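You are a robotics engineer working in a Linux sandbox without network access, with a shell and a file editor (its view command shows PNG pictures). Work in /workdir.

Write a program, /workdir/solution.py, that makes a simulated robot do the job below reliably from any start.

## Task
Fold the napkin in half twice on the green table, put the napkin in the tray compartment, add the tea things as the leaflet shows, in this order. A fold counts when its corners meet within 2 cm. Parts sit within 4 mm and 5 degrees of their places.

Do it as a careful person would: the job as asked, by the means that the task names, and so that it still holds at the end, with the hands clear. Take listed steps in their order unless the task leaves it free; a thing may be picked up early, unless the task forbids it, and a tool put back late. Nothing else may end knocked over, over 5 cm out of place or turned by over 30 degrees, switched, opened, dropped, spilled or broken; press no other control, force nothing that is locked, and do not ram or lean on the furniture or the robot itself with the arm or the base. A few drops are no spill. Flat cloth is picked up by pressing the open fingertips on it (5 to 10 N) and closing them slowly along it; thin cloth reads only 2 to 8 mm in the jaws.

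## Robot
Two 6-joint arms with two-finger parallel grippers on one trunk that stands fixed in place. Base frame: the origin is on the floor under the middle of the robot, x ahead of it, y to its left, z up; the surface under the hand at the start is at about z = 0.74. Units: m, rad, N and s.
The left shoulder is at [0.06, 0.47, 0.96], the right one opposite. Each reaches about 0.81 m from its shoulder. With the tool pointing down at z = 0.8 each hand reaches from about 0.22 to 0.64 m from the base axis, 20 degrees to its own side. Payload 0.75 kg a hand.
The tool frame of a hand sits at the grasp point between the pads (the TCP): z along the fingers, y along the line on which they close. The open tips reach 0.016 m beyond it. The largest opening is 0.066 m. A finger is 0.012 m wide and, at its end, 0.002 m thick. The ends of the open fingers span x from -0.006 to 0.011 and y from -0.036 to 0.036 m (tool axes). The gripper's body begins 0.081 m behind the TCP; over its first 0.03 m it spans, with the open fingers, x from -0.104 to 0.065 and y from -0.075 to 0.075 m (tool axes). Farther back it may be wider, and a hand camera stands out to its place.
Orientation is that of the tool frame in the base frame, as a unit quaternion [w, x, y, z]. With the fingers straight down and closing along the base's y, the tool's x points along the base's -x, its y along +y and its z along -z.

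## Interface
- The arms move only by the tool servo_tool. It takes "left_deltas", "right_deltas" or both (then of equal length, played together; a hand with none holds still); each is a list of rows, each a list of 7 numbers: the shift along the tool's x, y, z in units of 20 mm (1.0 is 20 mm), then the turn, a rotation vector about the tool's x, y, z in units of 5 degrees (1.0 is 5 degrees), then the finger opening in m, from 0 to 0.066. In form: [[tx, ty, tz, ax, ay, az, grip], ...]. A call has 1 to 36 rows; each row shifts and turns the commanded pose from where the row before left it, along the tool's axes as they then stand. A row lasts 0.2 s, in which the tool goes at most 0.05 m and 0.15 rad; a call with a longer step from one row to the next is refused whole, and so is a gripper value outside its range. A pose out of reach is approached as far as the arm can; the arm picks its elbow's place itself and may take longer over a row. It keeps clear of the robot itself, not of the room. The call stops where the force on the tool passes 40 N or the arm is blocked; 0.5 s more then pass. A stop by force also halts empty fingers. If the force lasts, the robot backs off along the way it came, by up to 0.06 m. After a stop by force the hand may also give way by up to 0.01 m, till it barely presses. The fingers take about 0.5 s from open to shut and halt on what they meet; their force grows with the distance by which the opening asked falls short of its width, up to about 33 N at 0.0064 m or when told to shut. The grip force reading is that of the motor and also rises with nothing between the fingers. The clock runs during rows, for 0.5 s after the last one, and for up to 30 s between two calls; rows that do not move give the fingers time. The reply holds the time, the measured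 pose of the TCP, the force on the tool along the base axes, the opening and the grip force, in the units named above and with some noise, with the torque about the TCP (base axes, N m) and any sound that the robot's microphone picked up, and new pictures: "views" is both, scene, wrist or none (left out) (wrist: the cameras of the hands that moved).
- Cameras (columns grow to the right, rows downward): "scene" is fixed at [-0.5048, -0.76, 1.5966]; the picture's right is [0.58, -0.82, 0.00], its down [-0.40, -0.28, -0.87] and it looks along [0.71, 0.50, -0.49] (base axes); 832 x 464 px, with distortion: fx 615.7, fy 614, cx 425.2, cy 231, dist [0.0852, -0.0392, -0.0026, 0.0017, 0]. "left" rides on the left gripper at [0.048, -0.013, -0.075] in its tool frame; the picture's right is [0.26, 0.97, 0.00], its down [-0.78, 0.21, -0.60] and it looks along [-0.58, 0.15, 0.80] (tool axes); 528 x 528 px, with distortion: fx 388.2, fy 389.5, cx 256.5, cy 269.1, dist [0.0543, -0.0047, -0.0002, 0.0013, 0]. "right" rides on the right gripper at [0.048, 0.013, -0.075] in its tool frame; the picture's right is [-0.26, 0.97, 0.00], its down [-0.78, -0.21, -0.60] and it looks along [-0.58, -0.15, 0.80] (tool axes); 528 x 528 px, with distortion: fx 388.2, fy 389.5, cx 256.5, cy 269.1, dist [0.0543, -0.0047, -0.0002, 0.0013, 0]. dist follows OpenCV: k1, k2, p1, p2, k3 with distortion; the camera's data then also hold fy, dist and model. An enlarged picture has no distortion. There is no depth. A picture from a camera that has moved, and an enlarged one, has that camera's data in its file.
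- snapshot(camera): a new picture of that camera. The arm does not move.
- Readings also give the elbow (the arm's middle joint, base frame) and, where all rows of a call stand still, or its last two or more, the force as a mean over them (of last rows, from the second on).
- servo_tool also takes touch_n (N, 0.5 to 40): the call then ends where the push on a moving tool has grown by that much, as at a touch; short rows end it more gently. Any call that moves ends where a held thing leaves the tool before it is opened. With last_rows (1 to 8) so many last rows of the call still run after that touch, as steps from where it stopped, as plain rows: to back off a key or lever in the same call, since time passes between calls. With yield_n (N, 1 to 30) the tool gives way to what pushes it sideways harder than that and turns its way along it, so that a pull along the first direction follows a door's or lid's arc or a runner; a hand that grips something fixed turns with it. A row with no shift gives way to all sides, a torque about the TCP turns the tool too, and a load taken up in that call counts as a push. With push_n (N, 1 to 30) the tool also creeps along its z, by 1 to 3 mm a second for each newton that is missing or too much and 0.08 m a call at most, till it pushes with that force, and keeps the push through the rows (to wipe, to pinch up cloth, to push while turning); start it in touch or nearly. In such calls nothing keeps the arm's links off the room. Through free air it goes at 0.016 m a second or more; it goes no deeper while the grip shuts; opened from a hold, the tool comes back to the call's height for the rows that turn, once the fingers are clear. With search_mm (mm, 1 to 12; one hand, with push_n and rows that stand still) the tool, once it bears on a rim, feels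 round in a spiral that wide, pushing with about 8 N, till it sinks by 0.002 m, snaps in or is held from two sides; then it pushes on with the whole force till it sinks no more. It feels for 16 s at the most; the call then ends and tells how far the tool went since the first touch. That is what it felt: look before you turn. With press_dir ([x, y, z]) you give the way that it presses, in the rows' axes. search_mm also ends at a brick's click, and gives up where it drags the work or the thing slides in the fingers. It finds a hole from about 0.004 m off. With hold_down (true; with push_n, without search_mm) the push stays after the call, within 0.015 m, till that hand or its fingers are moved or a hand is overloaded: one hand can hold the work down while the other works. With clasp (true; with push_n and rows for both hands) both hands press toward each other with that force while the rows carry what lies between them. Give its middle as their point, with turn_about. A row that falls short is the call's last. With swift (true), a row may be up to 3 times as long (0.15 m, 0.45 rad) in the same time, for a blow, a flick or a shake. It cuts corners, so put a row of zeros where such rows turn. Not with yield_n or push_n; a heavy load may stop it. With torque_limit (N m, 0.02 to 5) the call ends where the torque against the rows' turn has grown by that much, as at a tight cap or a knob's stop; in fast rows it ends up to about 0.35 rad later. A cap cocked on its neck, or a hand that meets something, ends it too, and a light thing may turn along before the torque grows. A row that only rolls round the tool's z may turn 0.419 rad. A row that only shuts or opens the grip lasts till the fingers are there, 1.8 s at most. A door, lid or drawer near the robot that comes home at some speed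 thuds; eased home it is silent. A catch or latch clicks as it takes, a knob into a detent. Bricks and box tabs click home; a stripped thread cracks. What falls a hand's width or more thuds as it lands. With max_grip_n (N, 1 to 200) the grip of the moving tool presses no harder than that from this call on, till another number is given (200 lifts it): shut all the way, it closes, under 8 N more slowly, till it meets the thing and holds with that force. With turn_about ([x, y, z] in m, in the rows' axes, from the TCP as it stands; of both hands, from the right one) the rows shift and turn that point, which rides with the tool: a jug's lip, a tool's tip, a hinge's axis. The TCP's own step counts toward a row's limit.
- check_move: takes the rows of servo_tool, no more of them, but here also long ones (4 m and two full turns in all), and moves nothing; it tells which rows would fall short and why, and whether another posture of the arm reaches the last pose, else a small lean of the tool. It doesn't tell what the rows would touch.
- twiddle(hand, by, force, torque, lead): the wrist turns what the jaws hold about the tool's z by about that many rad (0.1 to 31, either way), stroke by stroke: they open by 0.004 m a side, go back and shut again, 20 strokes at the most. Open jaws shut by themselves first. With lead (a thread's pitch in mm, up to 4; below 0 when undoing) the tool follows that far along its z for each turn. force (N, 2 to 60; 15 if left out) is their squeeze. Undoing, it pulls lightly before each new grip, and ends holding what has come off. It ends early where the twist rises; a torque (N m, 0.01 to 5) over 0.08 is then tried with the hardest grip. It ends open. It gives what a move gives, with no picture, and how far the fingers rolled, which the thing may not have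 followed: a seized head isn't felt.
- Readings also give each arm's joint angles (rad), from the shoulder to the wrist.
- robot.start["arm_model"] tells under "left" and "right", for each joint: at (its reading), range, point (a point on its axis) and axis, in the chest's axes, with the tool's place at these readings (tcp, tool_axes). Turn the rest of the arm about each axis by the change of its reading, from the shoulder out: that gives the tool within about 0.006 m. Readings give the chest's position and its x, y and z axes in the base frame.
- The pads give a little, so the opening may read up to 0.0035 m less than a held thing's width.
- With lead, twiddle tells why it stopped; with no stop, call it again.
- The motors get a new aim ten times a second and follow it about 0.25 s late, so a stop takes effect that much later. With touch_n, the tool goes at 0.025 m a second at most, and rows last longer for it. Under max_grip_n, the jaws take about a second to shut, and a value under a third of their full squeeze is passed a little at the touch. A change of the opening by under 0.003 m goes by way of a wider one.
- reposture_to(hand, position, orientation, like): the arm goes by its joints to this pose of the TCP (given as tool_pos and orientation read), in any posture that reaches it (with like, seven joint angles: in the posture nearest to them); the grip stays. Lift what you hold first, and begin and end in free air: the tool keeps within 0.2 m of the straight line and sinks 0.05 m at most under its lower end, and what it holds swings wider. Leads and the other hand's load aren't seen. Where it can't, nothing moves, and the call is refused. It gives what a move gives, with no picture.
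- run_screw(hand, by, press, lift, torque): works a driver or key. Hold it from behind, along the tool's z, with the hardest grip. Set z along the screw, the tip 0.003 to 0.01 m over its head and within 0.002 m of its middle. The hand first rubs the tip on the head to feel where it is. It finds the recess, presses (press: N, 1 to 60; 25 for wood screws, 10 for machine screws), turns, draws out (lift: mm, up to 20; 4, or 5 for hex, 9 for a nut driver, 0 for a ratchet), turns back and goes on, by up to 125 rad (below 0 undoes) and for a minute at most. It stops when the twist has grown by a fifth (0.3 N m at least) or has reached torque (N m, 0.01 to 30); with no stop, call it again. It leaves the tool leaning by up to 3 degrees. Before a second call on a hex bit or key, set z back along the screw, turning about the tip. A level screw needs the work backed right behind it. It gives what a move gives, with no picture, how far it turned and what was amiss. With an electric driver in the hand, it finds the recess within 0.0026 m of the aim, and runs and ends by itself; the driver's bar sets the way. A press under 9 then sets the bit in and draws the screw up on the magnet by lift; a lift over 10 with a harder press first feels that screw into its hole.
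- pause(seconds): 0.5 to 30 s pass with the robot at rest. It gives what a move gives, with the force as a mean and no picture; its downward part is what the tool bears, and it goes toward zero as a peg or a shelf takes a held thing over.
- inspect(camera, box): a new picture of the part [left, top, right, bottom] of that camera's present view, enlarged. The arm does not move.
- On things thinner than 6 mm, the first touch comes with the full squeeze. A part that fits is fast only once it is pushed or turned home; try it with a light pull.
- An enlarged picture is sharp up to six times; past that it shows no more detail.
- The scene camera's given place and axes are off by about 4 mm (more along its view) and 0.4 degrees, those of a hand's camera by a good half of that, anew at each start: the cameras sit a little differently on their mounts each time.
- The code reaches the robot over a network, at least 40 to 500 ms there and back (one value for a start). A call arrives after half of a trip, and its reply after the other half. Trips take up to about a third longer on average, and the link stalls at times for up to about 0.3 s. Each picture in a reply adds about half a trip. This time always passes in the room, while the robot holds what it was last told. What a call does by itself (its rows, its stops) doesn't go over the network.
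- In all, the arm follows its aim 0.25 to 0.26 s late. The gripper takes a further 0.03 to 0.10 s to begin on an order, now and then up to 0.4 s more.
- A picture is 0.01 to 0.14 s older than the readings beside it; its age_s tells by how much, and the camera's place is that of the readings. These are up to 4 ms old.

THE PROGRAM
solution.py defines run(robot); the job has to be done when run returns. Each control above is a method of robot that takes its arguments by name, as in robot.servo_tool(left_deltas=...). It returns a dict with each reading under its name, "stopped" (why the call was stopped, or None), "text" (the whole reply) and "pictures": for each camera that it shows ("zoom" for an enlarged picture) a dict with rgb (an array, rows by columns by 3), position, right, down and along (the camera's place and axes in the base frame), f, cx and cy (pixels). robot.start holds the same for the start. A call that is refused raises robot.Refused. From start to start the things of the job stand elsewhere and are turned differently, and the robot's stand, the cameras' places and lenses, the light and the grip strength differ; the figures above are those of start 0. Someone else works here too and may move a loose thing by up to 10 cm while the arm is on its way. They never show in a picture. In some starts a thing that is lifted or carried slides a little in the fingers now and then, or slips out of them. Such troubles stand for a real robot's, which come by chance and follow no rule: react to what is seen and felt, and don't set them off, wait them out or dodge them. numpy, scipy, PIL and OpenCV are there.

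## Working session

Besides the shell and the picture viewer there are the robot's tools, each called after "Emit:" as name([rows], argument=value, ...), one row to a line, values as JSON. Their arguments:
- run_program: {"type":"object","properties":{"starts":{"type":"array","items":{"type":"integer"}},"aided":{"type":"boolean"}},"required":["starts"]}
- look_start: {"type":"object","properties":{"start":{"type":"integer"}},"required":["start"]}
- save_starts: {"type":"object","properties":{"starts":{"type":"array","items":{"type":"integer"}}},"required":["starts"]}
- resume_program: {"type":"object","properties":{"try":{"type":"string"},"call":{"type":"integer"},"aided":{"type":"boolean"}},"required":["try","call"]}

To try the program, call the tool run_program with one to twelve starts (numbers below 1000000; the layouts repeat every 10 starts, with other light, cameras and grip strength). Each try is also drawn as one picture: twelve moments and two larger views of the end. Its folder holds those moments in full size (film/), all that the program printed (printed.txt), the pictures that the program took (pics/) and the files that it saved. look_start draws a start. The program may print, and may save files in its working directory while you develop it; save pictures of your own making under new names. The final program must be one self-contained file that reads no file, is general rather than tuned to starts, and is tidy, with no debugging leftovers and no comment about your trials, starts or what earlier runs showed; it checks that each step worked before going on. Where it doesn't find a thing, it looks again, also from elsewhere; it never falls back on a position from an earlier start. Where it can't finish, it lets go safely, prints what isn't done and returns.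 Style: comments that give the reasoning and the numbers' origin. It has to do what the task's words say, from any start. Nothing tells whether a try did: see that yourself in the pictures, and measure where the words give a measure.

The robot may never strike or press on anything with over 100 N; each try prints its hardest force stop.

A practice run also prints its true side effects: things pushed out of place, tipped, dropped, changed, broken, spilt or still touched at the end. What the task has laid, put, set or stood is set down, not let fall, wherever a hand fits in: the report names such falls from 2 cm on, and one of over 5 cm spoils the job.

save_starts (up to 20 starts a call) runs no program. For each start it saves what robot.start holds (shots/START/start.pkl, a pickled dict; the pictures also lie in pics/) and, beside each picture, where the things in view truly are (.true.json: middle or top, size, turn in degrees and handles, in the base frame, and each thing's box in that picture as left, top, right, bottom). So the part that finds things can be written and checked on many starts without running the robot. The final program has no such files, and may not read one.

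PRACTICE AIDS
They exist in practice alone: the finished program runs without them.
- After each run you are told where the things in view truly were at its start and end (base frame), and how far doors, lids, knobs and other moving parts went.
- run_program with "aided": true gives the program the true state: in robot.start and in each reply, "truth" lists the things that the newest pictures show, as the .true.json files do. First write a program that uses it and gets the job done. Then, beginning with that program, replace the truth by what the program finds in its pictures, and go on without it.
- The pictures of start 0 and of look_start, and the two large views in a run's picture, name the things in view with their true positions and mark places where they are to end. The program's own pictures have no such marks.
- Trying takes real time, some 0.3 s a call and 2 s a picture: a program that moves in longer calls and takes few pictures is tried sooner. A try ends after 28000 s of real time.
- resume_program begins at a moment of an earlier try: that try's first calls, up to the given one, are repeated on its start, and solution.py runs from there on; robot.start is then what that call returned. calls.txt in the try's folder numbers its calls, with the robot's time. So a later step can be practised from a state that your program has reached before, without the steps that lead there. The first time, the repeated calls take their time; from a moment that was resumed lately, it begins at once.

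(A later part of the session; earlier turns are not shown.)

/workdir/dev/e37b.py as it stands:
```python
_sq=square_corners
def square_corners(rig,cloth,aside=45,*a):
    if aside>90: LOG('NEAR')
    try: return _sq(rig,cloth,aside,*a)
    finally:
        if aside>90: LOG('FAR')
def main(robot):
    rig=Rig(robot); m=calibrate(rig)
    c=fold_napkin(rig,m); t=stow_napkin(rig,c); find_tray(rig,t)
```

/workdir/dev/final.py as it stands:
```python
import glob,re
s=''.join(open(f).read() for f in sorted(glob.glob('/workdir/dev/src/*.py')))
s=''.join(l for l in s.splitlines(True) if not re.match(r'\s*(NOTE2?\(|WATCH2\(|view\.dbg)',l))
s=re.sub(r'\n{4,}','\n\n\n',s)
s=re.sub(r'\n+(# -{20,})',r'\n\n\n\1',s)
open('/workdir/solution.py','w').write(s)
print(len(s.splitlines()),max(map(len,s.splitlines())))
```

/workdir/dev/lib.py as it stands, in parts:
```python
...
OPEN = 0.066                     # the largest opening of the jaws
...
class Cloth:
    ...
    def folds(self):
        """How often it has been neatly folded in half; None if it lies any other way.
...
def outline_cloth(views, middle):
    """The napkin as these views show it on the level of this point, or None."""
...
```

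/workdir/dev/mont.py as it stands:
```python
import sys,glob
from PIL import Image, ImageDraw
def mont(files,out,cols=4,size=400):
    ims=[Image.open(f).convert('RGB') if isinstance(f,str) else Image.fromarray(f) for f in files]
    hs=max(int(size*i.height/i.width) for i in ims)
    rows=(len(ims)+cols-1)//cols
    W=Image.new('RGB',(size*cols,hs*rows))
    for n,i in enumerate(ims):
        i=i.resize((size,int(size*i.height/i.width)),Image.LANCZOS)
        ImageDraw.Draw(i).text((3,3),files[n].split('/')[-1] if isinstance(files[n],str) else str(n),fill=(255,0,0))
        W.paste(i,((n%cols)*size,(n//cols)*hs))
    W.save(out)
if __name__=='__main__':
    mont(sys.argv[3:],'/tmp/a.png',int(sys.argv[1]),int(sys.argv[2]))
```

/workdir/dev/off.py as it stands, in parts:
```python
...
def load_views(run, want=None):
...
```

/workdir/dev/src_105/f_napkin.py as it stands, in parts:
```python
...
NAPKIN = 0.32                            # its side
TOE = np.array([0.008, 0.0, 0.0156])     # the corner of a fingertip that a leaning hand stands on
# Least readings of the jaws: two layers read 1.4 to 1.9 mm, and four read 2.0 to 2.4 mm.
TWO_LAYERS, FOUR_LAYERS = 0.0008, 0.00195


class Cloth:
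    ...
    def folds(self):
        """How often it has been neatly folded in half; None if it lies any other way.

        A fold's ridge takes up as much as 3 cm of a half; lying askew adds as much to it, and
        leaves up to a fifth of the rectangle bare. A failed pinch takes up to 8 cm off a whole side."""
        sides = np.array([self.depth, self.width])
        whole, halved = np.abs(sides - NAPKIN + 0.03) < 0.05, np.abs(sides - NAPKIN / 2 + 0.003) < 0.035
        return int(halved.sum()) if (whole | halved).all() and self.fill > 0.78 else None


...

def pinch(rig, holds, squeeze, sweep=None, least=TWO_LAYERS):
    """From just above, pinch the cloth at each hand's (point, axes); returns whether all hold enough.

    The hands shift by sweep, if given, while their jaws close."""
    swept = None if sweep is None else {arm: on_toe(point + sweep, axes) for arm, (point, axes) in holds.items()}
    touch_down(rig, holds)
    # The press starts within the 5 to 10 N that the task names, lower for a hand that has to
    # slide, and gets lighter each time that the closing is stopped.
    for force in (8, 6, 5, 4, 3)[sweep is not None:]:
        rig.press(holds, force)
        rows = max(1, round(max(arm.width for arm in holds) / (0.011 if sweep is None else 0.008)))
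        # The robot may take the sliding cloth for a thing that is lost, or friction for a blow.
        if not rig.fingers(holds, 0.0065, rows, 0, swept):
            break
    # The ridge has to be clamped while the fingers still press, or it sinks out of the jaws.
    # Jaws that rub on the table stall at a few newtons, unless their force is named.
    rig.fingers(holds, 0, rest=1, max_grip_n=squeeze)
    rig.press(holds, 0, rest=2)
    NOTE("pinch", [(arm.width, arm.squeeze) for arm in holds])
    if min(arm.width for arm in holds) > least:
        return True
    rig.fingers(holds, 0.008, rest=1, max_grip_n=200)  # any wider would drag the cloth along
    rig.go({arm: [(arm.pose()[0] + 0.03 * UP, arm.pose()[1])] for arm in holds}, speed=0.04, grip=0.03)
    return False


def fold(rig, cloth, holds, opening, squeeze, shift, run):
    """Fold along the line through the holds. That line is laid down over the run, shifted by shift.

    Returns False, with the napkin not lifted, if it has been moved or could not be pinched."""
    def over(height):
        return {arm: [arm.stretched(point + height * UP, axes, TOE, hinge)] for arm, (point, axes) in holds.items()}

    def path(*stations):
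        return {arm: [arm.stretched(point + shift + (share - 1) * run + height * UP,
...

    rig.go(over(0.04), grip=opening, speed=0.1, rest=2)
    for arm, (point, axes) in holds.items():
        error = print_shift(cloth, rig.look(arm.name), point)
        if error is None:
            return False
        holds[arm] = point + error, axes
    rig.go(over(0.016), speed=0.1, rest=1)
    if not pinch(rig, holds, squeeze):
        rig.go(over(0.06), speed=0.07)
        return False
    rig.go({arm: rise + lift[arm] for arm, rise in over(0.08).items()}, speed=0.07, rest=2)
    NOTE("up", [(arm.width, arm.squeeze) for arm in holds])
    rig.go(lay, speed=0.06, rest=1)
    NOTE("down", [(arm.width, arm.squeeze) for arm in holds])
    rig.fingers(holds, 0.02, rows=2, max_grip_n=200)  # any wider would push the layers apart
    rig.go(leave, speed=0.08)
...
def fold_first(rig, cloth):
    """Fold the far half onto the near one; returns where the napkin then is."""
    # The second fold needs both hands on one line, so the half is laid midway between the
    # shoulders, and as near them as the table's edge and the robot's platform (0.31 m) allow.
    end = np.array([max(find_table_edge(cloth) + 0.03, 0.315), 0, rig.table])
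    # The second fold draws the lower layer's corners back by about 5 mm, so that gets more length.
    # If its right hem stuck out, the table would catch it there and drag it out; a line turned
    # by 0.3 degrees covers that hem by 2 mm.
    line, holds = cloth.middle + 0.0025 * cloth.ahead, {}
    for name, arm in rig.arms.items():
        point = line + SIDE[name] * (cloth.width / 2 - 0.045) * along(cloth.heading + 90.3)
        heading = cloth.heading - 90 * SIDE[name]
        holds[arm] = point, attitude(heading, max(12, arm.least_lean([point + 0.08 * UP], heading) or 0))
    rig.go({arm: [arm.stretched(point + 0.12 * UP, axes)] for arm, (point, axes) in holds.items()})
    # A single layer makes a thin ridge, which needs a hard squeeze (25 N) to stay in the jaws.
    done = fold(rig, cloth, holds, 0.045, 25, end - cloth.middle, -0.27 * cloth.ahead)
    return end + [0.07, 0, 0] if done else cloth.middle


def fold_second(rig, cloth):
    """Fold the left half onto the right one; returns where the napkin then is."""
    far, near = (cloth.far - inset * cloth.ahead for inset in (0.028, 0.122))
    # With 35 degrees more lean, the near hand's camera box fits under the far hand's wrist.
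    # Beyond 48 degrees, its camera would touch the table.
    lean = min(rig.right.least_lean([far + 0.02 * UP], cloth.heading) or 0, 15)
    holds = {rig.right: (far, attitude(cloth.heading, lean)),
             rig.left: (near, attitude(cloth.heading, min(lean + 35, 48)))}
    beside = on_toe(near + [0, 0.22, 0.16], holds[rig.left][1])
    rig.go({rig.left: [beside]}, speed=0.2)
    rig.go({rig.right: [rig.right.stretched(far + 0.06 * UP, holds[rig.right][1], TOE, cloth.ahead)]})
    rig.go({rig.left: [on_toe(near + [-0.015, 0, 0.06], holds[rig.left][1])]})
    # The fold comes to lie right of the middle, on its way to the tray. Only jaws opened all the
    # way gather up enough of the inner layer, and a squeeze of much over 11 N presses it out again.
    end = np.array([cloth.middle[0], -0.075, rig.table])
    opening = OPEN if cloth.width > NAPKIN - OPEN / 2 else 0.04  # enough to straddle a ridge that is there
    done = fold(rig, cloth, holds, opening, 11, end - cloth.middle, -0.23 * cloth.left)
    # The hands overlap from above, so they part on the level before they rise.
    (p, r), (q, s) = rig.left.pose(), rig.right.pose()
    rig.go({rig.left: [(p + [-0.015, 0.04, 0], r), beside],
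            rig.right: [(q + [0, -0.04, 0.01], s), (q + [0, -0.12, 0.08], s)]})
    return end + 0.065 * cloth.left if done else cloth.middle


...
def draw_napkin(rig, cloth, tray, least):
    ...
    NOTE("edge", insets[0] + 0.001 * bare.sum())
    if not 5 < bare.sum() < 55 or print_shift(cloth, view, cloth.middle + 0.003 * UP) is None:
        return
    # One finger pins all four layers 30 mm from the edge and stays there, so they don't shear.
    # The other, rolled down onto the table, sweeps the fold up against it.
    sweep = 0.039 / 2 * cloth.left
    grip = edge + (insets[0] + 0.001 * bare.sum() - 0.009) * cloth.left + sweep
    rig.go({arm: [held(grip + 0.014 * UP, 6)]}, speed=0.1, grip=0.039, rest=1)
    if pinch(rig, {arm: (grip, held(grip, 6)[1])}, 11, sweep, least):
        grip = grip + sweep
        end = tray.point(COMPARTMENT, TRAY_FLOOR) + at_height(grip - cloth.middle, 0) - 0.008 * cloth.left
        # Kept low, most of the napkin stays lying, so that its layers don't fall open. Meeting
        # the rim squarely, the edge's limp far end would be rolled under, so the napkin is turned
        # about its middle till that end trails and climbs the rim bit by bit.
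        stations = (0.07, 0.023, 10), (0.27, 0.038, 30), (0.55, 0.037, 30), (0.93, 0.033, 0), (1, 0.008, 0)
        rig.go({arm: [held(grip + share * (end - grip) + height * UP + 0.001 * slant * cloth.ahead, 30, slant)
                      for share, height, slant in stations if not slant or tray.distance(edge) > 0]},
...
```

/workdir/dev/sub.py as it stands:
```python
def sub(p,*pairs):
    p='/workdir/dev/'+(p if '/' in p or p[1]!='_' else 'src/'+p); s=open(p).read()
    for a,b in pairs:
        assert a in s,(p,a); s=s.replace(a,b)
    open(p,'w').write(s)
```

```bash
cd /workdir; D=runs/108_start239; grep -v 'CKPT' $D/log.txt | head -34 | cut -c1-175; python3 dev/mont.py 4 400 $(ls $D/s*cloth.png $D/s*tray.png | head -8); echo; awk -F'[][ ]' '$2>=220 && $2<=345' runs/108_start248/log.txt | grep -v 'survey\|CKPT' | cut -c1-150 | head -40
```

```text
[25 37s]  TRUE [0.474 0.04  0.74 ] top 0.74 d01,02,03,12,13,23 [319. 452. 319. 319. 452. 319.] [[-168, 151], [-151, -168], [168, -151], [151, 168]]
[25 37s] cloth [0.4738 0.0413 0.7406] 3.2417 0.3221 0.3213 0.9971 0
[28 41s] match left 0.9898 [-0.0002  0.0002  0.    ]
[29 41s] match right 0.9866 [-0.0004  0.0004  0.    ]
[38 62s] pinch [(0.0016, 23.5), (0.0016, 32.3)]
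[39 66s] up [(0.0016, 23.2), (0.0016, 32.5)]
[40 73s] down [(0.0016, 23.0), (0.0016, 32.4)]
[45 80s]  TRUE [0.4515 0.0068 0.7405] top 0.755 d01,02,03,12,13,23 [320. 323.   4.   6. 316. 320.] [[-9, 161], [10, -158], [6, -162], [-7, 158]]
[45 80s] cloth [0.3807 0.0035 0.7406] 3.3855 0.1486 0.324 0.9795 1
[50 91s] match right 0.9778 [0.0006 0.0006 0.    ]
[51 91s] match left 0.9878 [0.0012 0.0006 0.    ]
[60 105s] pinch [(0.0019, 9.6), (0.0021, 18.6)]
[61 110s] up [(0.0019, 9.9), (0.0021, 18.1)]
[62 116s] down [(0.0019, 10.3), (0.0021, 18.2)]
[68 128s]  TRUE [0.4185 0.0605 0.7417] top 0.762 d01,02,03,12,13,23 [22. 55. 49. 35. 30.  8.] [[-27, 16], [-7, 10], [20, -12], [12, -13]]
[68 128s] cloth [ 0.3654 -0.0105  0.7406] 5.3009 0.1566 0.1676 0.8288 2
[73 139s] ST look  431,47,2 | 392,77,5 | 412,70,0 | 439,48,0 =55
[73 139s] corners [0.41   0.0717 0.7406] [0.4388 0.0485 0.7406] 0.037
[79 147s] ST a 40.5 431,47,2 | 392,77,6 | 412,70,0 | 439,48,0 =55
[80 149s] ST b 11.4 432,46,0 | 401,78,9 | 424,60,0 | 428,56,0 =45
[86 157s] ST look  433,48,1 | 400,78,9 | 422,62,0 | 430,56,0 =45
[86 157s] corners [0.3995 0.08   0.7406] [0.4299 0.054  0.7406] 0.04
[92 166s] ST a 44.1 434,51,0 | 401,80,0 | 424,64,1 | 431,57,0 =43
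[93 167s] ST b 11.8 421,62,0 | 414,67,0 | 418,68,0 | 418,67,0 =8
[99 175s] ST look  424,61,0 | 410,71,1 | 417,70,0 | 421,67,0 =17
[99 175s] corners [0.4078 0.0734 0.7406] [0.4214 0.0646 0.7406] 0.0162
[104 182s] ST a 19.9 425,62,0 | 412,72,0 | 418,70,0 | 422,68,0 =16
[105 185s] ST b 7.4 421,66,0 | 415,70,0 | 420,70,3 | 421,68,0 =7
[111 193s] ST look  421,65,0 | 414,73,4 | 418,71,4 | 421,69,0 =11
[111 193s] corners [0.4141 0.0746 0.7406] [0.4201 0.0662 0.7406] 0.0103
[114 197s]  TRUE [0.4185 0.0695 0.742 ] top 0.772 d01,02,03,12,13,23 [ 4.  9. 11.  5.  8.  4.] [[-5, 3], [-1, 1], [3, -1], [3, -5]]
[117 204s] tray TRUE [0.4185 0.0695 0.742 ] top 0.772 d01,02,03,12,13,23 [ 4.  9. 11.  5.  8.  4.] [[-5, 3], [-1, 1], [3, -1], [3, -5]]
[119 208s] edge 0.0021
[119 208s] match right 0.9021 [0.0006 0.002  0.    ]

[220 453s] gripped 0.0493 29.9 [0.0001 0.0002 0.0004]
[222 458s] hold [0.0031 0.0006 0.0169] [-0.1  4.5  0. ] 0.8526 0.8765
[222 458s] measure middle recess [0.0008 0.0001 0.0002] [-0. -0.] 0.75 1.0
[223 460s] STOPPED stopped in row 6 (right hand): the held thing left the tool; the commanded pose is now the measured one
[223 460s] TROUBLE the caddy slipped from the hand
[228 471s] tray TRUE [ 0.5232 -0.2385  0.747 ] top 0.766 d01,02,03,12,13,23 [ 7.  6. 14.  1.  8.  9.] [[-1, 6], [-1, -1], [-1, 1], [4, -7]]
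[248 511s] second pass (array([ 0.6132, -0.3244,  0.7745]), array([0.9633, 0.2683, 0.0065]))
[248 511s] sits [-0.0194 -0.0025  0.0266] [55.2 15.4] 0.0
[248 511s] plan left caddy inf None
[248 511s] plan right caddy inf None
[248 511s] plan left caddy inf None
[248 511s] plan right caddy 32.8463 [(-164, 16), (45, 10)]
[251 532s] measure caddy [ 0.0035 -0.0018  0.008 ] [50.4 26.5] 1.0 0.2527
[251 532s] TROUBLE the caddy was not where it had been seen
[254 541s] tray TRUE [ 0.5232 -0.2385  0.747 ] top 0.766 d01,02,03,12,13,23 [ 7.  6. 14.  1.  8.  9.] [[-1, 6], [-1, -1], [-1, 1], [4, -7]]
[274 581s] second pass None
[274 581s] TROUBLE the caddy was not found
[277 596s] tray TRUE [ 0.5232 -0.2385  0.747 ] top 0.766 d01,02,03,12,13,23 [ 7.  6. 14.  1.  8.  9.] [[-1, 6], [-1, -1], [-1, 1], [4, -7]]
[297 636s] second pass None
[297 636s] TROUBLE the caddy was not found
[300 652s] tray TRUE [ 0.5232 -0.2385  0.747 ] top 0.766 d01,02,03,12,13,23 [ 7.  6. 14.  1.  8.  9.] [[-1, 6], [-1, -1], [-1, 1], [4, -7]]
[320 692s] second pass (array([ 0.6084, -0.3257,  0.7777]), array([0.9329, 0.3212, 0.163 ]))
[320 692s] sits [-0.0241 -0.0038  0.0298] [53.5 18.4] 0.0
[320 692s] plan left caddy inf None
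[320 692s] plan right caddy inf None
[320 692s] plan left caddy inf None
[320 692s] plan right caddy 24.69 [(-159, 19), (45, 15)]
[323 714s] measure caddy [ 0.0072  0.0031 -0.007 ] [47.3 18.5] 1.0 0.8041
[327 720s] gripped 0.05 32.1 [ 0.0014  0.0011 -0.0001]
[329 729s] hold [-0.0076  0.0002  0.0251] [ 2.7 15.9  0.3] 0.7447 0.2714
[331 733s] set [0.0317 0.0271 0.039 ]
[337 744s] sits [-0.2747  0.2233 -0.006 ] [-0.  0.] 0.0
[337 744s] plan right caddy 3.4682 [(51, 10), (51, 10)]
[340 752s] measure caddy [-0.0007 -0.0006 -0.0003] [0. 0.] 1.0 0.7527
[344 759s] gripped 0.0493 31.0 [ 0.0003  0.0019 -0.0003]
```

View /tmp/a.png

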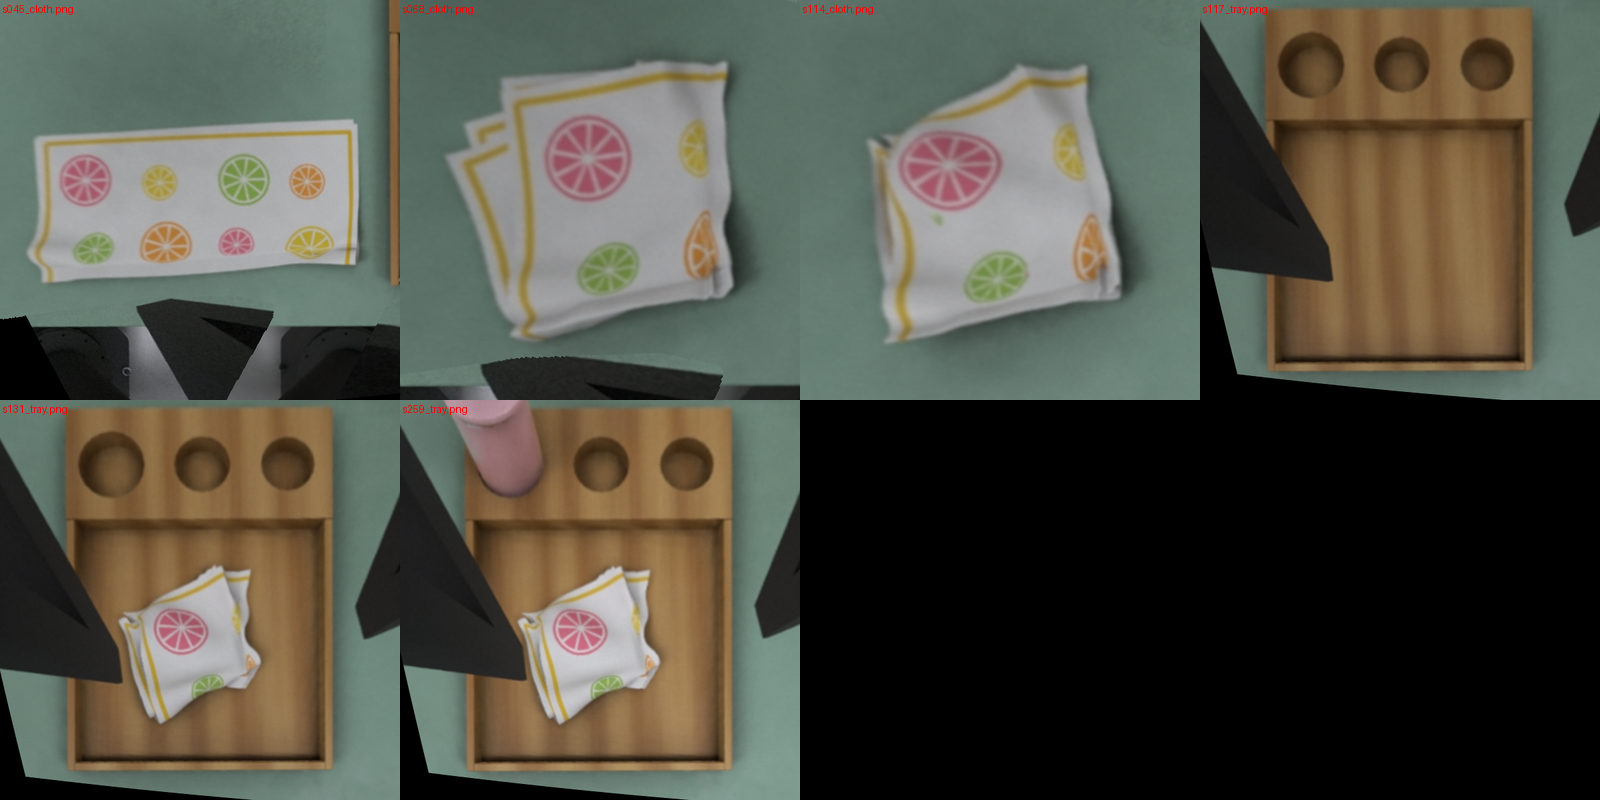

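```bash
cd /workdir; python3 - <<'EOF'
import glob,re,numpy as np
R=[]
for f in sorted(glob.glob('runs/*/log.txt')):
    if int(f[5:8])<60: continue
    L=open(f).read().splitlines(); st=0
    for l in L:
        if '] cloth' in l and l.endswith(' 1'): st=1; w=None
        elif st==1 and '] pinch' in l: w=[float(x) for x in re.findall(r'\d+\.\d+',l.split('pinch')[1])]
        elif st==1 and '] down' in l and w: d=[float(x) for x in re.findall(r'\d+\.\d+',l.split('down')[1])]; st=2
        elif st==2 and 'TRUE' in l:
            m=re.search(r'23 \[([^\]]*)\]',l); R.append((f[5:18],w,d,max(float(x) for x in m.group(1).split()))); st=0
R=[r for r in R if len(r[1])==4]
print(len(R))
for r in sorted(R,key=lambda r:min(r[1][0],r[1][2])):
    if min(r[1][0],r[1][2])<0.00205 or r[3]>22: print(r[0],r[1],r[2][::2],r[3])
print('others',sorted(int(r[3]) for r in R if min(r[1][0],r[1][2])>0.00205))
EOF
```

```text
97
064_start59/l [0.0019, 19.2, 0.0024, 10.4] [0.0019, 0.0024] 18.0
065_start67/l [0.0022, 9.9, 0.0019, 10.5] [0.0022, 0.0019] 12.0
065_start68/l [0.0019, 17.0, 0.0022, 9.3] [0.0019, 0.0021] 18.0
071_start104/ [0.0019, 10.9, 0.0022, 10.0] [0.0019, 0.0022] 41.0
071_start194/ [0.0019, 15.6, 0.0022, 10.9] [0.0019, 0.0022] 12.0
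075_start118/ [0.0019, 18.4, 0.0022, 10.3] [0.0019, 0.0022] 23.0
075_start138/ [0.0019, 18.3, 0.0021, 18.1] [0.0019, 0.0021] 28.0
083_start63/l [0.0019, 17.8, 0.0022, 18.4] [0.0019, 0.0022] 12.0
108_start231/ [0.0019, 18.8, 0.0019, 18.1] [0.0019, 0.0019] 8.0
108_start237/ [0.0022, 10.4, 0.0019, 19.7] [0.0022, 0.0019] 10.0
108_start239/ [0.0019, 9.6, 0.0021, 18.6] [0.0019, 0.0021] 55.0
064_start53/l [0.002, 18.9, 0.002, 18.3] [0.002, 0.002] 11.0
064_start55/l [0.002, 13.5, 0.002, 12.2] [0.002, 0.002] 15.0
064_start60/l [0.002, 10.4, 0.0022, 10.7] [0.002, 0.0022] 10.0
071_start128/ [0.002, 17.0, 0.002, 16.6] [0.002, 0.002] 13.0
071_start160/ [0.0024, 10.2, 0.002, 15.3] [0.0024, 0.002] 10.0
071_start168/ [0.002, 10.4, 0.002, 19.1] [0.002, 0.002] 9.0
075_start148/ [0.002, 16.1, 0.0022, 10.1] [0.002, 0.002] 9.0
075_start178/ [0.002, 10.0, 0.002, 11.8] [0.002, 0.002] 12.0
075_start208/ [0.002, 18.5, 0.002, 18.0] [0.002, 0.002] 16.0
083_start148/ [0.0022, 10.4, 0.002, 17.8] [0.002, 0.002] 24.0
083_start43/l [0.002, 16.4, 0.0022, 15.3] [0.002, 0.0022] 12.0
083_start45/l [0.0023, 10.2, 0.002, 19.7] [0.0023, 0.002] 7.0
083_start46/l [0.002, 16.6, 0.0022, 18.4] [0.002, 0.0022] 11.0
083_start55/l [0.002, 13.4, 0.002, 12.4] [0.002, 0.002] 20.0
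089_start148/ [0.002, 19.1, 0.0022, 10.5] [0.002, 0.002] 12.0
089_start208/ [0.002, 19.8, 0.002, 17.4] [0.002, 0.002] 8.0
089_start43/l [0.002, 15.8, 0.0022, 10.6] [0.002, 0.0022] 6.0
089_start45/l [0.002, 14.3, 0.002, 19.0] [0.002, 0.002] 12.0
091_start211/ [0.002, 19.3, 0.0022, 10.3] [0.002, 0.0021] 16.0
096_start211/ [0.002, 19.3, 0.0022, 10.3] [0.002, 0.0021] 16.0
097_start211/ [0.002, 19.3, 0.0022, 10.3] [0.002, 0.0021] 16.0
098_start211/ [0.002, 19.3, 0.0022, 10.3] [0.002, 0.0021] 16.0
099_start211/ [0.002, 19.3, 0.0022, 10.3] [0.002, 0.0021] 16.0
105_start101/ [0.002, 19.5, 0.002, 9.0] [0.002, 0.002] 14.0
105_start105/ [0.002, 16.1, 0.0031, 10.4] [0.002, 0.003] 9.0
108_start230/ [0.002, 17.6, 0.002, 16.7] [0.002, 0.002] 11.0
108_start232/ [0.0022, 9.6, 0.002, 17.4] [0.0022, 0.002] 22.0
108_start235/ [0.002, 16.0, 0.002, 13.5] [0.002, 0.002] 9.0
108_start243/ [0.002, 18.5, 0.002, 15.0] [0.002, 0.002] 11.0
105_start104/ [0.0022, 17.6, 0.0024, 9.9] [0.0022, 0.0024] 32.0
105_start107/ [0.0022, 13.2, 0.0022, 10.1] [0.0022, 0.0022] 30.0
105_start118/ [0.0022, 15.3, 0.0022, 19.2] [0.0022, 0.0019] 23.0
others [7, 8, 8, 8, 9, 9, 9, 9, 9, 9, 9, 9, 9, 9, 9, 9, 10, 10, 10, 10, 10, 10, 10, 11, 11, 11, 12, 12, 12, 12, 13, 13, 13, 13, 14, 14, 15, 15, 15, 15, 15, 15, 15, 15, 16, 16, 16, 16, 16, 17, 17, 18, 18, 18, 23, 30, 32]
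```

```bash
cd /workdir; python3 - <<'EOF'
import glob,re,numpy as np
R=[]
sp=lambda l:max(float(x) for x in re.search(r'23 \[([^\]]*)\]',l).group(1).split())
for f in sorted(glob.glob('runs/*/log.txt')):
    if int(f[5:8])<83: continue
    L=open(f).read().splitlines(); st=0; b=0
    for l in L:
        if '] edge' in l: st=1; w=None
        elif st==1 and '] pinch' in l: w=[float(x) for x in re.findall(r'\d+\.\d+',l.split('pinch')[1])]
        elif st==1 and '] down' in l and w: st=2
        elif 'TRUE' in l and 'd01' in l:
            if st==2: R.append((f[5:18],w,b,sp(l))); st=0
            b=sp(l)
print(len(R))
for r in sorted(R,key=lambda r:r[1][0]):
    if r[1][0]<0.00215: print(r)
print([(int(r[2]),int(r[3])) for r in R if r[1][0]>0.00215])
EOF
```

```text
59
('083_start55/l', [0.0017, 11.8], 5.0, 18.0)
('098_start211/', [0.0017, 9.7], 9.0, 33.0)
('089_start43/l', [0.0018, 14.7], 6.0, 8.0)
('091_start211/', [0.0018, 14.6], 9.0, 38.0)
('096_start211/', [0.0018, 13.5], 9.0, 17.0)
('083_start148/', [0.0019, 9.6], 11.0, 21.0)
('083_start63/l', [0.0021, 14.8], 12.0, 11.0)
('089_start42/l', [0.0021, 10.0], 8.0, 8.0)
('089_start51/l', [0.0021, 12.6], 11.0, 10.0)
('104_start42/l', [0.0021, 18.9], 12.0, 11.0)
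('105_start102/', [0.0021, 15.8], 9.0, 10.0)
('108_start234/', [0.0021, 10.4], 10.0, 15.0)
('108_start238/', [0.0021, 18.1], 9.0, 10.0)
('108_start248/', [0.0021, 15.1], 10.0, 15.0)
[(10, 12), (14, 23), (12, 10), (7, 10), (11, 10), (10, 10), (14, 14), (16, 15), (9, 11), (14, 21), (14, 20), (14, 21), (14, 18), (12, 13), (8, 9), (12, 12), (8, 7), (9, 8), (4, 8), (12, 13), (9, 9), (12, 11), (9, 9), (9, 12), (8, 11), (4, 8), (14, 12), (11, 7), (10, 13), (9, 13), (9, 10), (18, 18), (11, 10), (10, 9), (8, 6), (10, 10), (11, 12), (8, 7), (10, 13), (8, 9), (9, 10), (16, 13), (10, 11), (11, 13), (11, 11)]
```

```bash
cd /workdir/dev; cp -r src src_108; cat > /tmp/s.py <<'EOF'
from sub import sub
sub('f_napkin.py',
('''# Least readings of the jaws: two layers read 1.4 to 1.9 mm, and four read 2.0 to 2.4 mm.
TWO_LAYERS, FOUR_LAYERS = 0.0008, 0.00195
''','''# The least that the jaws may hold: two layers measure 1.7 to 2.0 mm in them, and four 2.1 to 2.6 mm.
TWO_LAYERS, FOUR_LAYERS = 0.001, 0.00206
'''),
('''    if min(arm.width for arm in holds) > least:
''','''    if min(arm.width + 1.2e-5 * arm.squeeze for arm in holds) > least:  # the pads give 0.012 mm a newton
'''),
('def pinch(rig, holds, squeeze, sweep=None, least=TWO_LAYERS):','def pinch(rig, holds, squeeze, least, sweep=None):'),
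('11, sweep, least):','11, least, sweep):'),
('def fold(rig, cloth, holds, opening, squeeze, shift, run):','def fold(rig, cloth, holds, opening, squeeze, least, shift, run):'),
('if not pinch(rig, holds, squeeze):','if not pinch(rig, holds, squeeze, least):'),
('holds, 0.045, 25, end','holds, 0.045, 25, TWO_LAYERS, end'),
('''    end = np.array([cloth.middle[0], -0.075, rig.table])
    opening = OPEN if cloth.width > NAPKIN - OPEN / 2 else 0.04  # enough to straddle a ridge that is there
    done = fold(rig, cloth, holds, opening, 11, end''','''    # A second pinch only has to straddle the first one's ridge, and makes do with what it gets.
    end = np.array([cloth.middle[0], -0.075, rig.table])
    opening, least = (OPEN, FOUR_LAYERS) if cloth.width > NAPKIN - OPEN / 2 else (0.04, TWO_LAYERS)
    done = fold(rig, cloth, holds, opening, 11, least, end'''))
EOF
PYTHONPATH=. python3 /tmp/s.py; cd ..; dev/var.sh dev/e37b.py "dict(pic=0)" "" "'108_start239',60"
```

```text
(no output)
```

Emit:
resume_program(try="108_start239", call=60, aided=true)

```text
start 239: the program ran to its end; ended at 274 s after 97 calls; force stops 0; side effects: none; picture: runs/109_start239/film.png
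truly, at the start (base frame, m): napkin middle [0.474, 0.04, 0.74], its own corners [[0.306, 0.191, 0.74], [0.323, -0.128, 0.74], [0.642, -0.111, 0.74], [0.625, 0.208, 0.74]], 100% lying open; green table top [0.614, 0.0, 0.74], turned -90.0 degrees; tray compartment top [0.418, -0.315, 0.746], turned -90.0 degrees; pink tea beaker middle [0.563, 0.424, 0.785], turned -96.0 degrees; steel tea strainer middle [0.457, 0.449, 0.773], turned -102.0 degrees; panda lid middle [0.45, 0.297, 0.759], turned -70.0 degrees; green tea caddy middle [0.674, 0.174, 0.771], turned -107.0 degrees; yellow sugar pot middle [0.568, 0.339, 0.766], turned -99.0 degrees; yellow sugar lid middle [0.317, 0.316, 0.755], turned -110.0 degrees; bamboo tea tray middle [0.466, -0.315, 0.752], turned -90.0 degrees; pink sticker tin middle [0.384, 1.035, 0.748], turned -6.0 degrees
truly, at the end (base frame, m): napkin middle [0.373, -0.015, 0.746], its own corners [[0.417, 0.064, 0.742], [0.414, 0.059, 0.741], [0.422, 0.054, 0.74], [0.424, 0.054, 0.745]], 18% lying open; green table top [0.614, 0.0, 0.74], turned -90.0 degrees; tray compartment top [0.418, -0.315, 0.746], turned -90.0 degrees; pink tea beaker middle [0.563, 0.424, 0.785], turned -96.0 degrees; steel tea strainer middle [0.457, 0.449, 0.773], turned -102.0 degrees; panda lid middle [0.45, 0.297, 0.759], turned -70.0 degrees; green tea caddy middle [0.674, 0.174, 0.771], turned -107.0 degrees; yellow sugar pot middle [0.568, 0.339, 0.766], turned -99.0 degrees; yellow sugar lid middle [0.317, 0.316, 0.755], turned -110.0 degrees; bamboo tea tray middle [0.466, -0.315, 0.752], turned -90.0 degrees
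kin lies neither flat nor neatly folded" if cloth else "the napkin was not found")
<run_path>.Trouble: the napkin lies neither flat nor neatly folded
```

```bash
cd /workdir; D=runs/109_start239; grep -v 'CKPT' $D/log.txt | tail -n +12 | cut -c1-150 | head -30; python3 dev/mont.py 4 400 $(ls $D/s*cloth.png | tail -n +2 | head -3) $(ls $D/s*tray.png | tail -1)
```

```text
[60 105s] pinch [(0.0019, 9.6), (0.0021, 18.6)]
[67 135s]  TRUE [0.4535 0.0115 0.7405] top 0.758 d01,02,03,12,13,23 [258. 254.   6.   5. 252. 248.] [[-16, 128], [14, -128], [16, -124], [-15, 122]]
[67 135s] cloth [0.381  0.0039 0.7406] 7.2874 0.148 0.2581 0.9787 1
[72 146s] match right 0.9421 [0.001  0.0008 0.    ]
[73 146s] match left 0.9284 [0.003 0.001 0.   ]
[82 160s] pinch [(0.0018, 10.1), (0.0023, 10.2)]
[83 164s] up [(0.0019, 10.1), (0.0023, 9.9)]
[84 170s] down [(0.0019, 10.1), (0.0023, 9.9)]
[90 182s]  TRUE [0.4195 0.0455 0.7408] top 0.77 d01,02,03,12,13,23 [ 2. 51. 56. 52. 57.  8.] [[-19, 18], [-21, 18], [21, -13], [21, -22]]
[90 182s] cloth [ 0.3636 -0.0171  0.7406] 4.9697 0.1608 0.1531 0.8322 2
[95 192s] ST look  440,24,1 | 400,63,1 | 398,63,0 | 440,32,1 =57
[95 192s] corners [0.3981 0.0641 0.7406] [0.4397 0.0321 0.7406] 0.0525
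[101 200s] ST a 56.0 440,24,1 | 400,63,0 | 398,63,0 | 440,32,0 =57
[102 202s] ST b 14.5 431,37,1 | 400,51,5 | 391,63,6 | 423,45,0 =47
[108 211s] ST look  430,40,8 | 395,62,4 | 391,63,5 | 423,46,0 =45
[108 211s] corners [0.3964 0.0641 0.7406] [0.432  0.0405 0.7406] 0.0427
[113 218s] ST a 46.2 430,42,0 | 397,65,0 | 393,66,0 | 425,48,0 =44
[114 220s] ST b 15.9 415,50,0 | 408,57,0 | 404,58,0 | 415,48,0 =14
[120 228s] ST look  419,48,0 | 409,58,0 | 404,58,0 | 418,47,0 =18
[120 228s] corners [0.408  0.0594 0.7406] [0.4188 0.0482 0.7406] 0.0156
[126 236s] ST a 19.7 421,49,3 | 411,59,0 | 407,59,0 | 421,48,0 =17
[127 238s] ST b 7.3 419,51,3 | 414,55,0 | 411,55,0 | 419,50,0 =9
[133 247s] ST look  422,51,3 | 413,61,0 | 410,57,0 | 421,50,0 =13
[133 247s] corners [0.4097 0.0614 0.7406] [0.4217 0.0506 0.7406] 0.0161
[138 254s] ST a 19.5 422,52,2 | 413,62,0 | 411,58,0 | 421,51,0 =13
[139 256s] ST b 7.0 420,54,3 | 418,59,0 | 415,55,0 | 420,54,0 =6
[145 264s] ST look  424,54,5 | 417,64,2 | 414,59,1 | 422,54,0 =12
[145 264s] corners [0.4139 0.064  0.7406] [0.4239 0.0532 0.7406] 0.0147
[148 268s] odd TRUE [0.4192 0.0577 0.742 ] top 0.779 d01,02,03,12,13,23 [ 6. 11. 13.  9. 12.  5.] [[-2, 6], [-5, 1], [3, -4], [5, -4]]
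[151 270s] odd TRUE [0.4192 0.0577 0.742 ] top 0.779 d01,02,03,12,13,23 [ 6. 11. 13.  9. 12.  5.] [[-2, 6], [-5, 1], [3, -4], [5, -4]]ls: cannot access 'runs/109_start239/s*tray.png': No such file or directory
```

View /tmp/a.png

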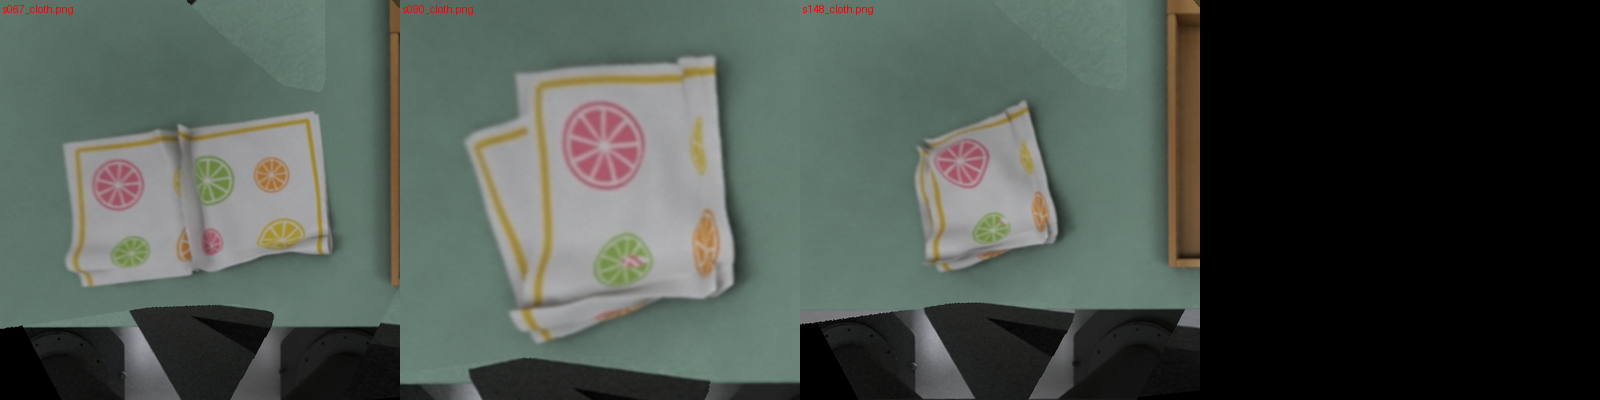

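```bash
cd /workdir/dev; rm -rf src_109; mv src src_109; cp -r src_108 src; cat > /tmp/t.py <<'EOF'
exec(open('/workdir/dev/off.py').read())
V=load_views('/workdir/runs/109_start239',lambda d:d['n']>145)
for a,b in zip(V[::2],V[1::2]):
    c=outline_cloth([a,b],np.array([.365,-.017,a.table])); print(a.n,c.heading,c.depth,c.width,c.fill,c.folds())
EOF
python3 /tmp/t.py; cd ..; grep -h '\] stowed' runs/08[3-9]*/log.txt runs/10[5-9]*/log.txt | sed 's/.*\] //' | awk '{print $2,$3,$4}' | python3 -c "
import sys,numpy as np
a=np.loadtxt(sys.stdin); print(len(a)); print(np.percentile(a,[0,5,50,95,100],axis=0))"; grep '\] stowed\|\] cloth' runs/108_start239/log.txt
```

```text
147 15.945395469665527 0.141618741453844 0.11826744559497368 0.9167179192609476 None
150 15.592809677124023 0.14206025655223836 0.11876434325794316 0.9224031375812243 None
153 15.422160148620605 0.1413745055267392 0.11863757387680811 0.9170164543330087 None
156 15.859366416931152 0.14107656502928884 0.11850387745882866 0.9169689071664606 None
52
[[0.1236   0.1377   0.8179  ]
 [0.142245 0.14058  0.831905]
 [0.15235  0.1523   0.9283  ]
 [0.156835 0.15929  0.966935]
 [0.1592   0.1641   0.9723  ]]
[25 37s] cloth [0.4738 0.0413 0.7406] 3.2417 0.3221 0.3213 0.9971 0
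[45 80s] cloth [0.3807 0.0035 0.7406] 3.3855 0.1486 0.324 0.9795 1
[68 128s] cloth [ 0.3654 -0.0105  0.7406] 5.3009 0.1566 0.1676 0.8288 2
[131 236s] stowed [0.0058 0.0018 0.    ] 22.7704 0.1236 0.1482 0.8342 2
```

```bash
cd /workdir/dev; cat > /tmp/s.py <<'EOF'
from sub import sub
sub('f_napkin.py',
('''        A fold's ridge takes up as much as 3 cm of a half; lying askew adds as much to it, and
        leaves up to a fifth of the rectangle bare. A failed pinch takes up to 8 cm off a whole side."""''',
'''        Pinched ridges take as much as 5 cm off a half, and 8 cm off a whole side. Lying askew
        adds up to 3 cm, and leaves up to a fifth of the rectangle bare."""'''),
('np.abs(sides - NAPKIN / 2 + 0.003) < 0.035','np.abs(sides - NAPKIN / 2 + 0.01) < 0.043'))
EOF
PYTHONPATH=. python3 /tmp/s.py; python3 final.py; cd ..; python3 dev/undef.py solution.py u; python3 -m py_compile solution.py; grep -nE 'NOTE|PAR\b|WATCH|dbg|truth|open\(' solution.py; cp solution.py dev/final_110.py; diff dev/final_107.py solution.py; grep -niE '\btrial|\bruns?\b.*(show|earlier)|\bstarts? [0-9]|\bdebug' solution.py
```

```text
1871 119
unused {'_', 'run'}
1062,1063c1062,1063
<         A fold's ridge takes up as much as 3 cm of a half; lying askew adds as much to it, and
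<         leaves up to a fifth of the rectangle bare. A failed pinch takes up to 8 cm off a whole side."""
---
>         Pinched ridges take as much as 5 cm off a half, and 8 cm off a whole side. Lying askew
>         adds up to 3 cm, and leaves up to a fifth of the rectangle bare."""
1065c1065
<         whole, halved = np.abs(sides - NAPKIN + 0.03) < 0.05, np.abs(sides - NAPKIN / 2 + 0.003) < 0.035
---
>         whole, halved = np.abs(sides - NAPKIN + 0.03) < 0.05, np.abs(sides - NAPKIN / 2 + 0.01) < 0.043
1405a1406
> SUNK = {name for name, (_, depth, _) in LEAFLET.items() if depth > 0.01}  # all but the lids
1476c1477,1479
<         """Whether the thing is in its place, within the task's limits less the error of seeing."""
---
>         """Whether the thing is in its place, within the task's limits less the error of seeing.
> 
>         What has sunk in deep is centred by its holder, which may have been nudged since it was seen."""
1479,1480c1482,1483
<         return norm(off[:2]) < 0.0035 and off[2] < 0.005 and max(np.degrees(norm(own[:, 2] - UP)),
<                                                                  abs(self.twist(own))) < 3.5
---
>         centred = norm(off[:2]) < (0.009 if self.name in SUNK else 0.0035)
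>         return centred and off[2] < 0.005 and max(np.degrees(norm(own[:, 2] - UP)), abs(self.twist(own))) < 3.5
1773c1776
<         tilt = 0 if depth > 0.03 else 9 if depth > 0.01 else 7
---
>         tilt = 0 if depth > 0.03 else 9 if name in SUNK else 7
1795c1798
<         spread = UPRIGHT if LEAFLET[self.name][1] > 0.01 else LOOSE
---
>         spread = UPRIGHT if self.name in SUNK else LOOSE
```

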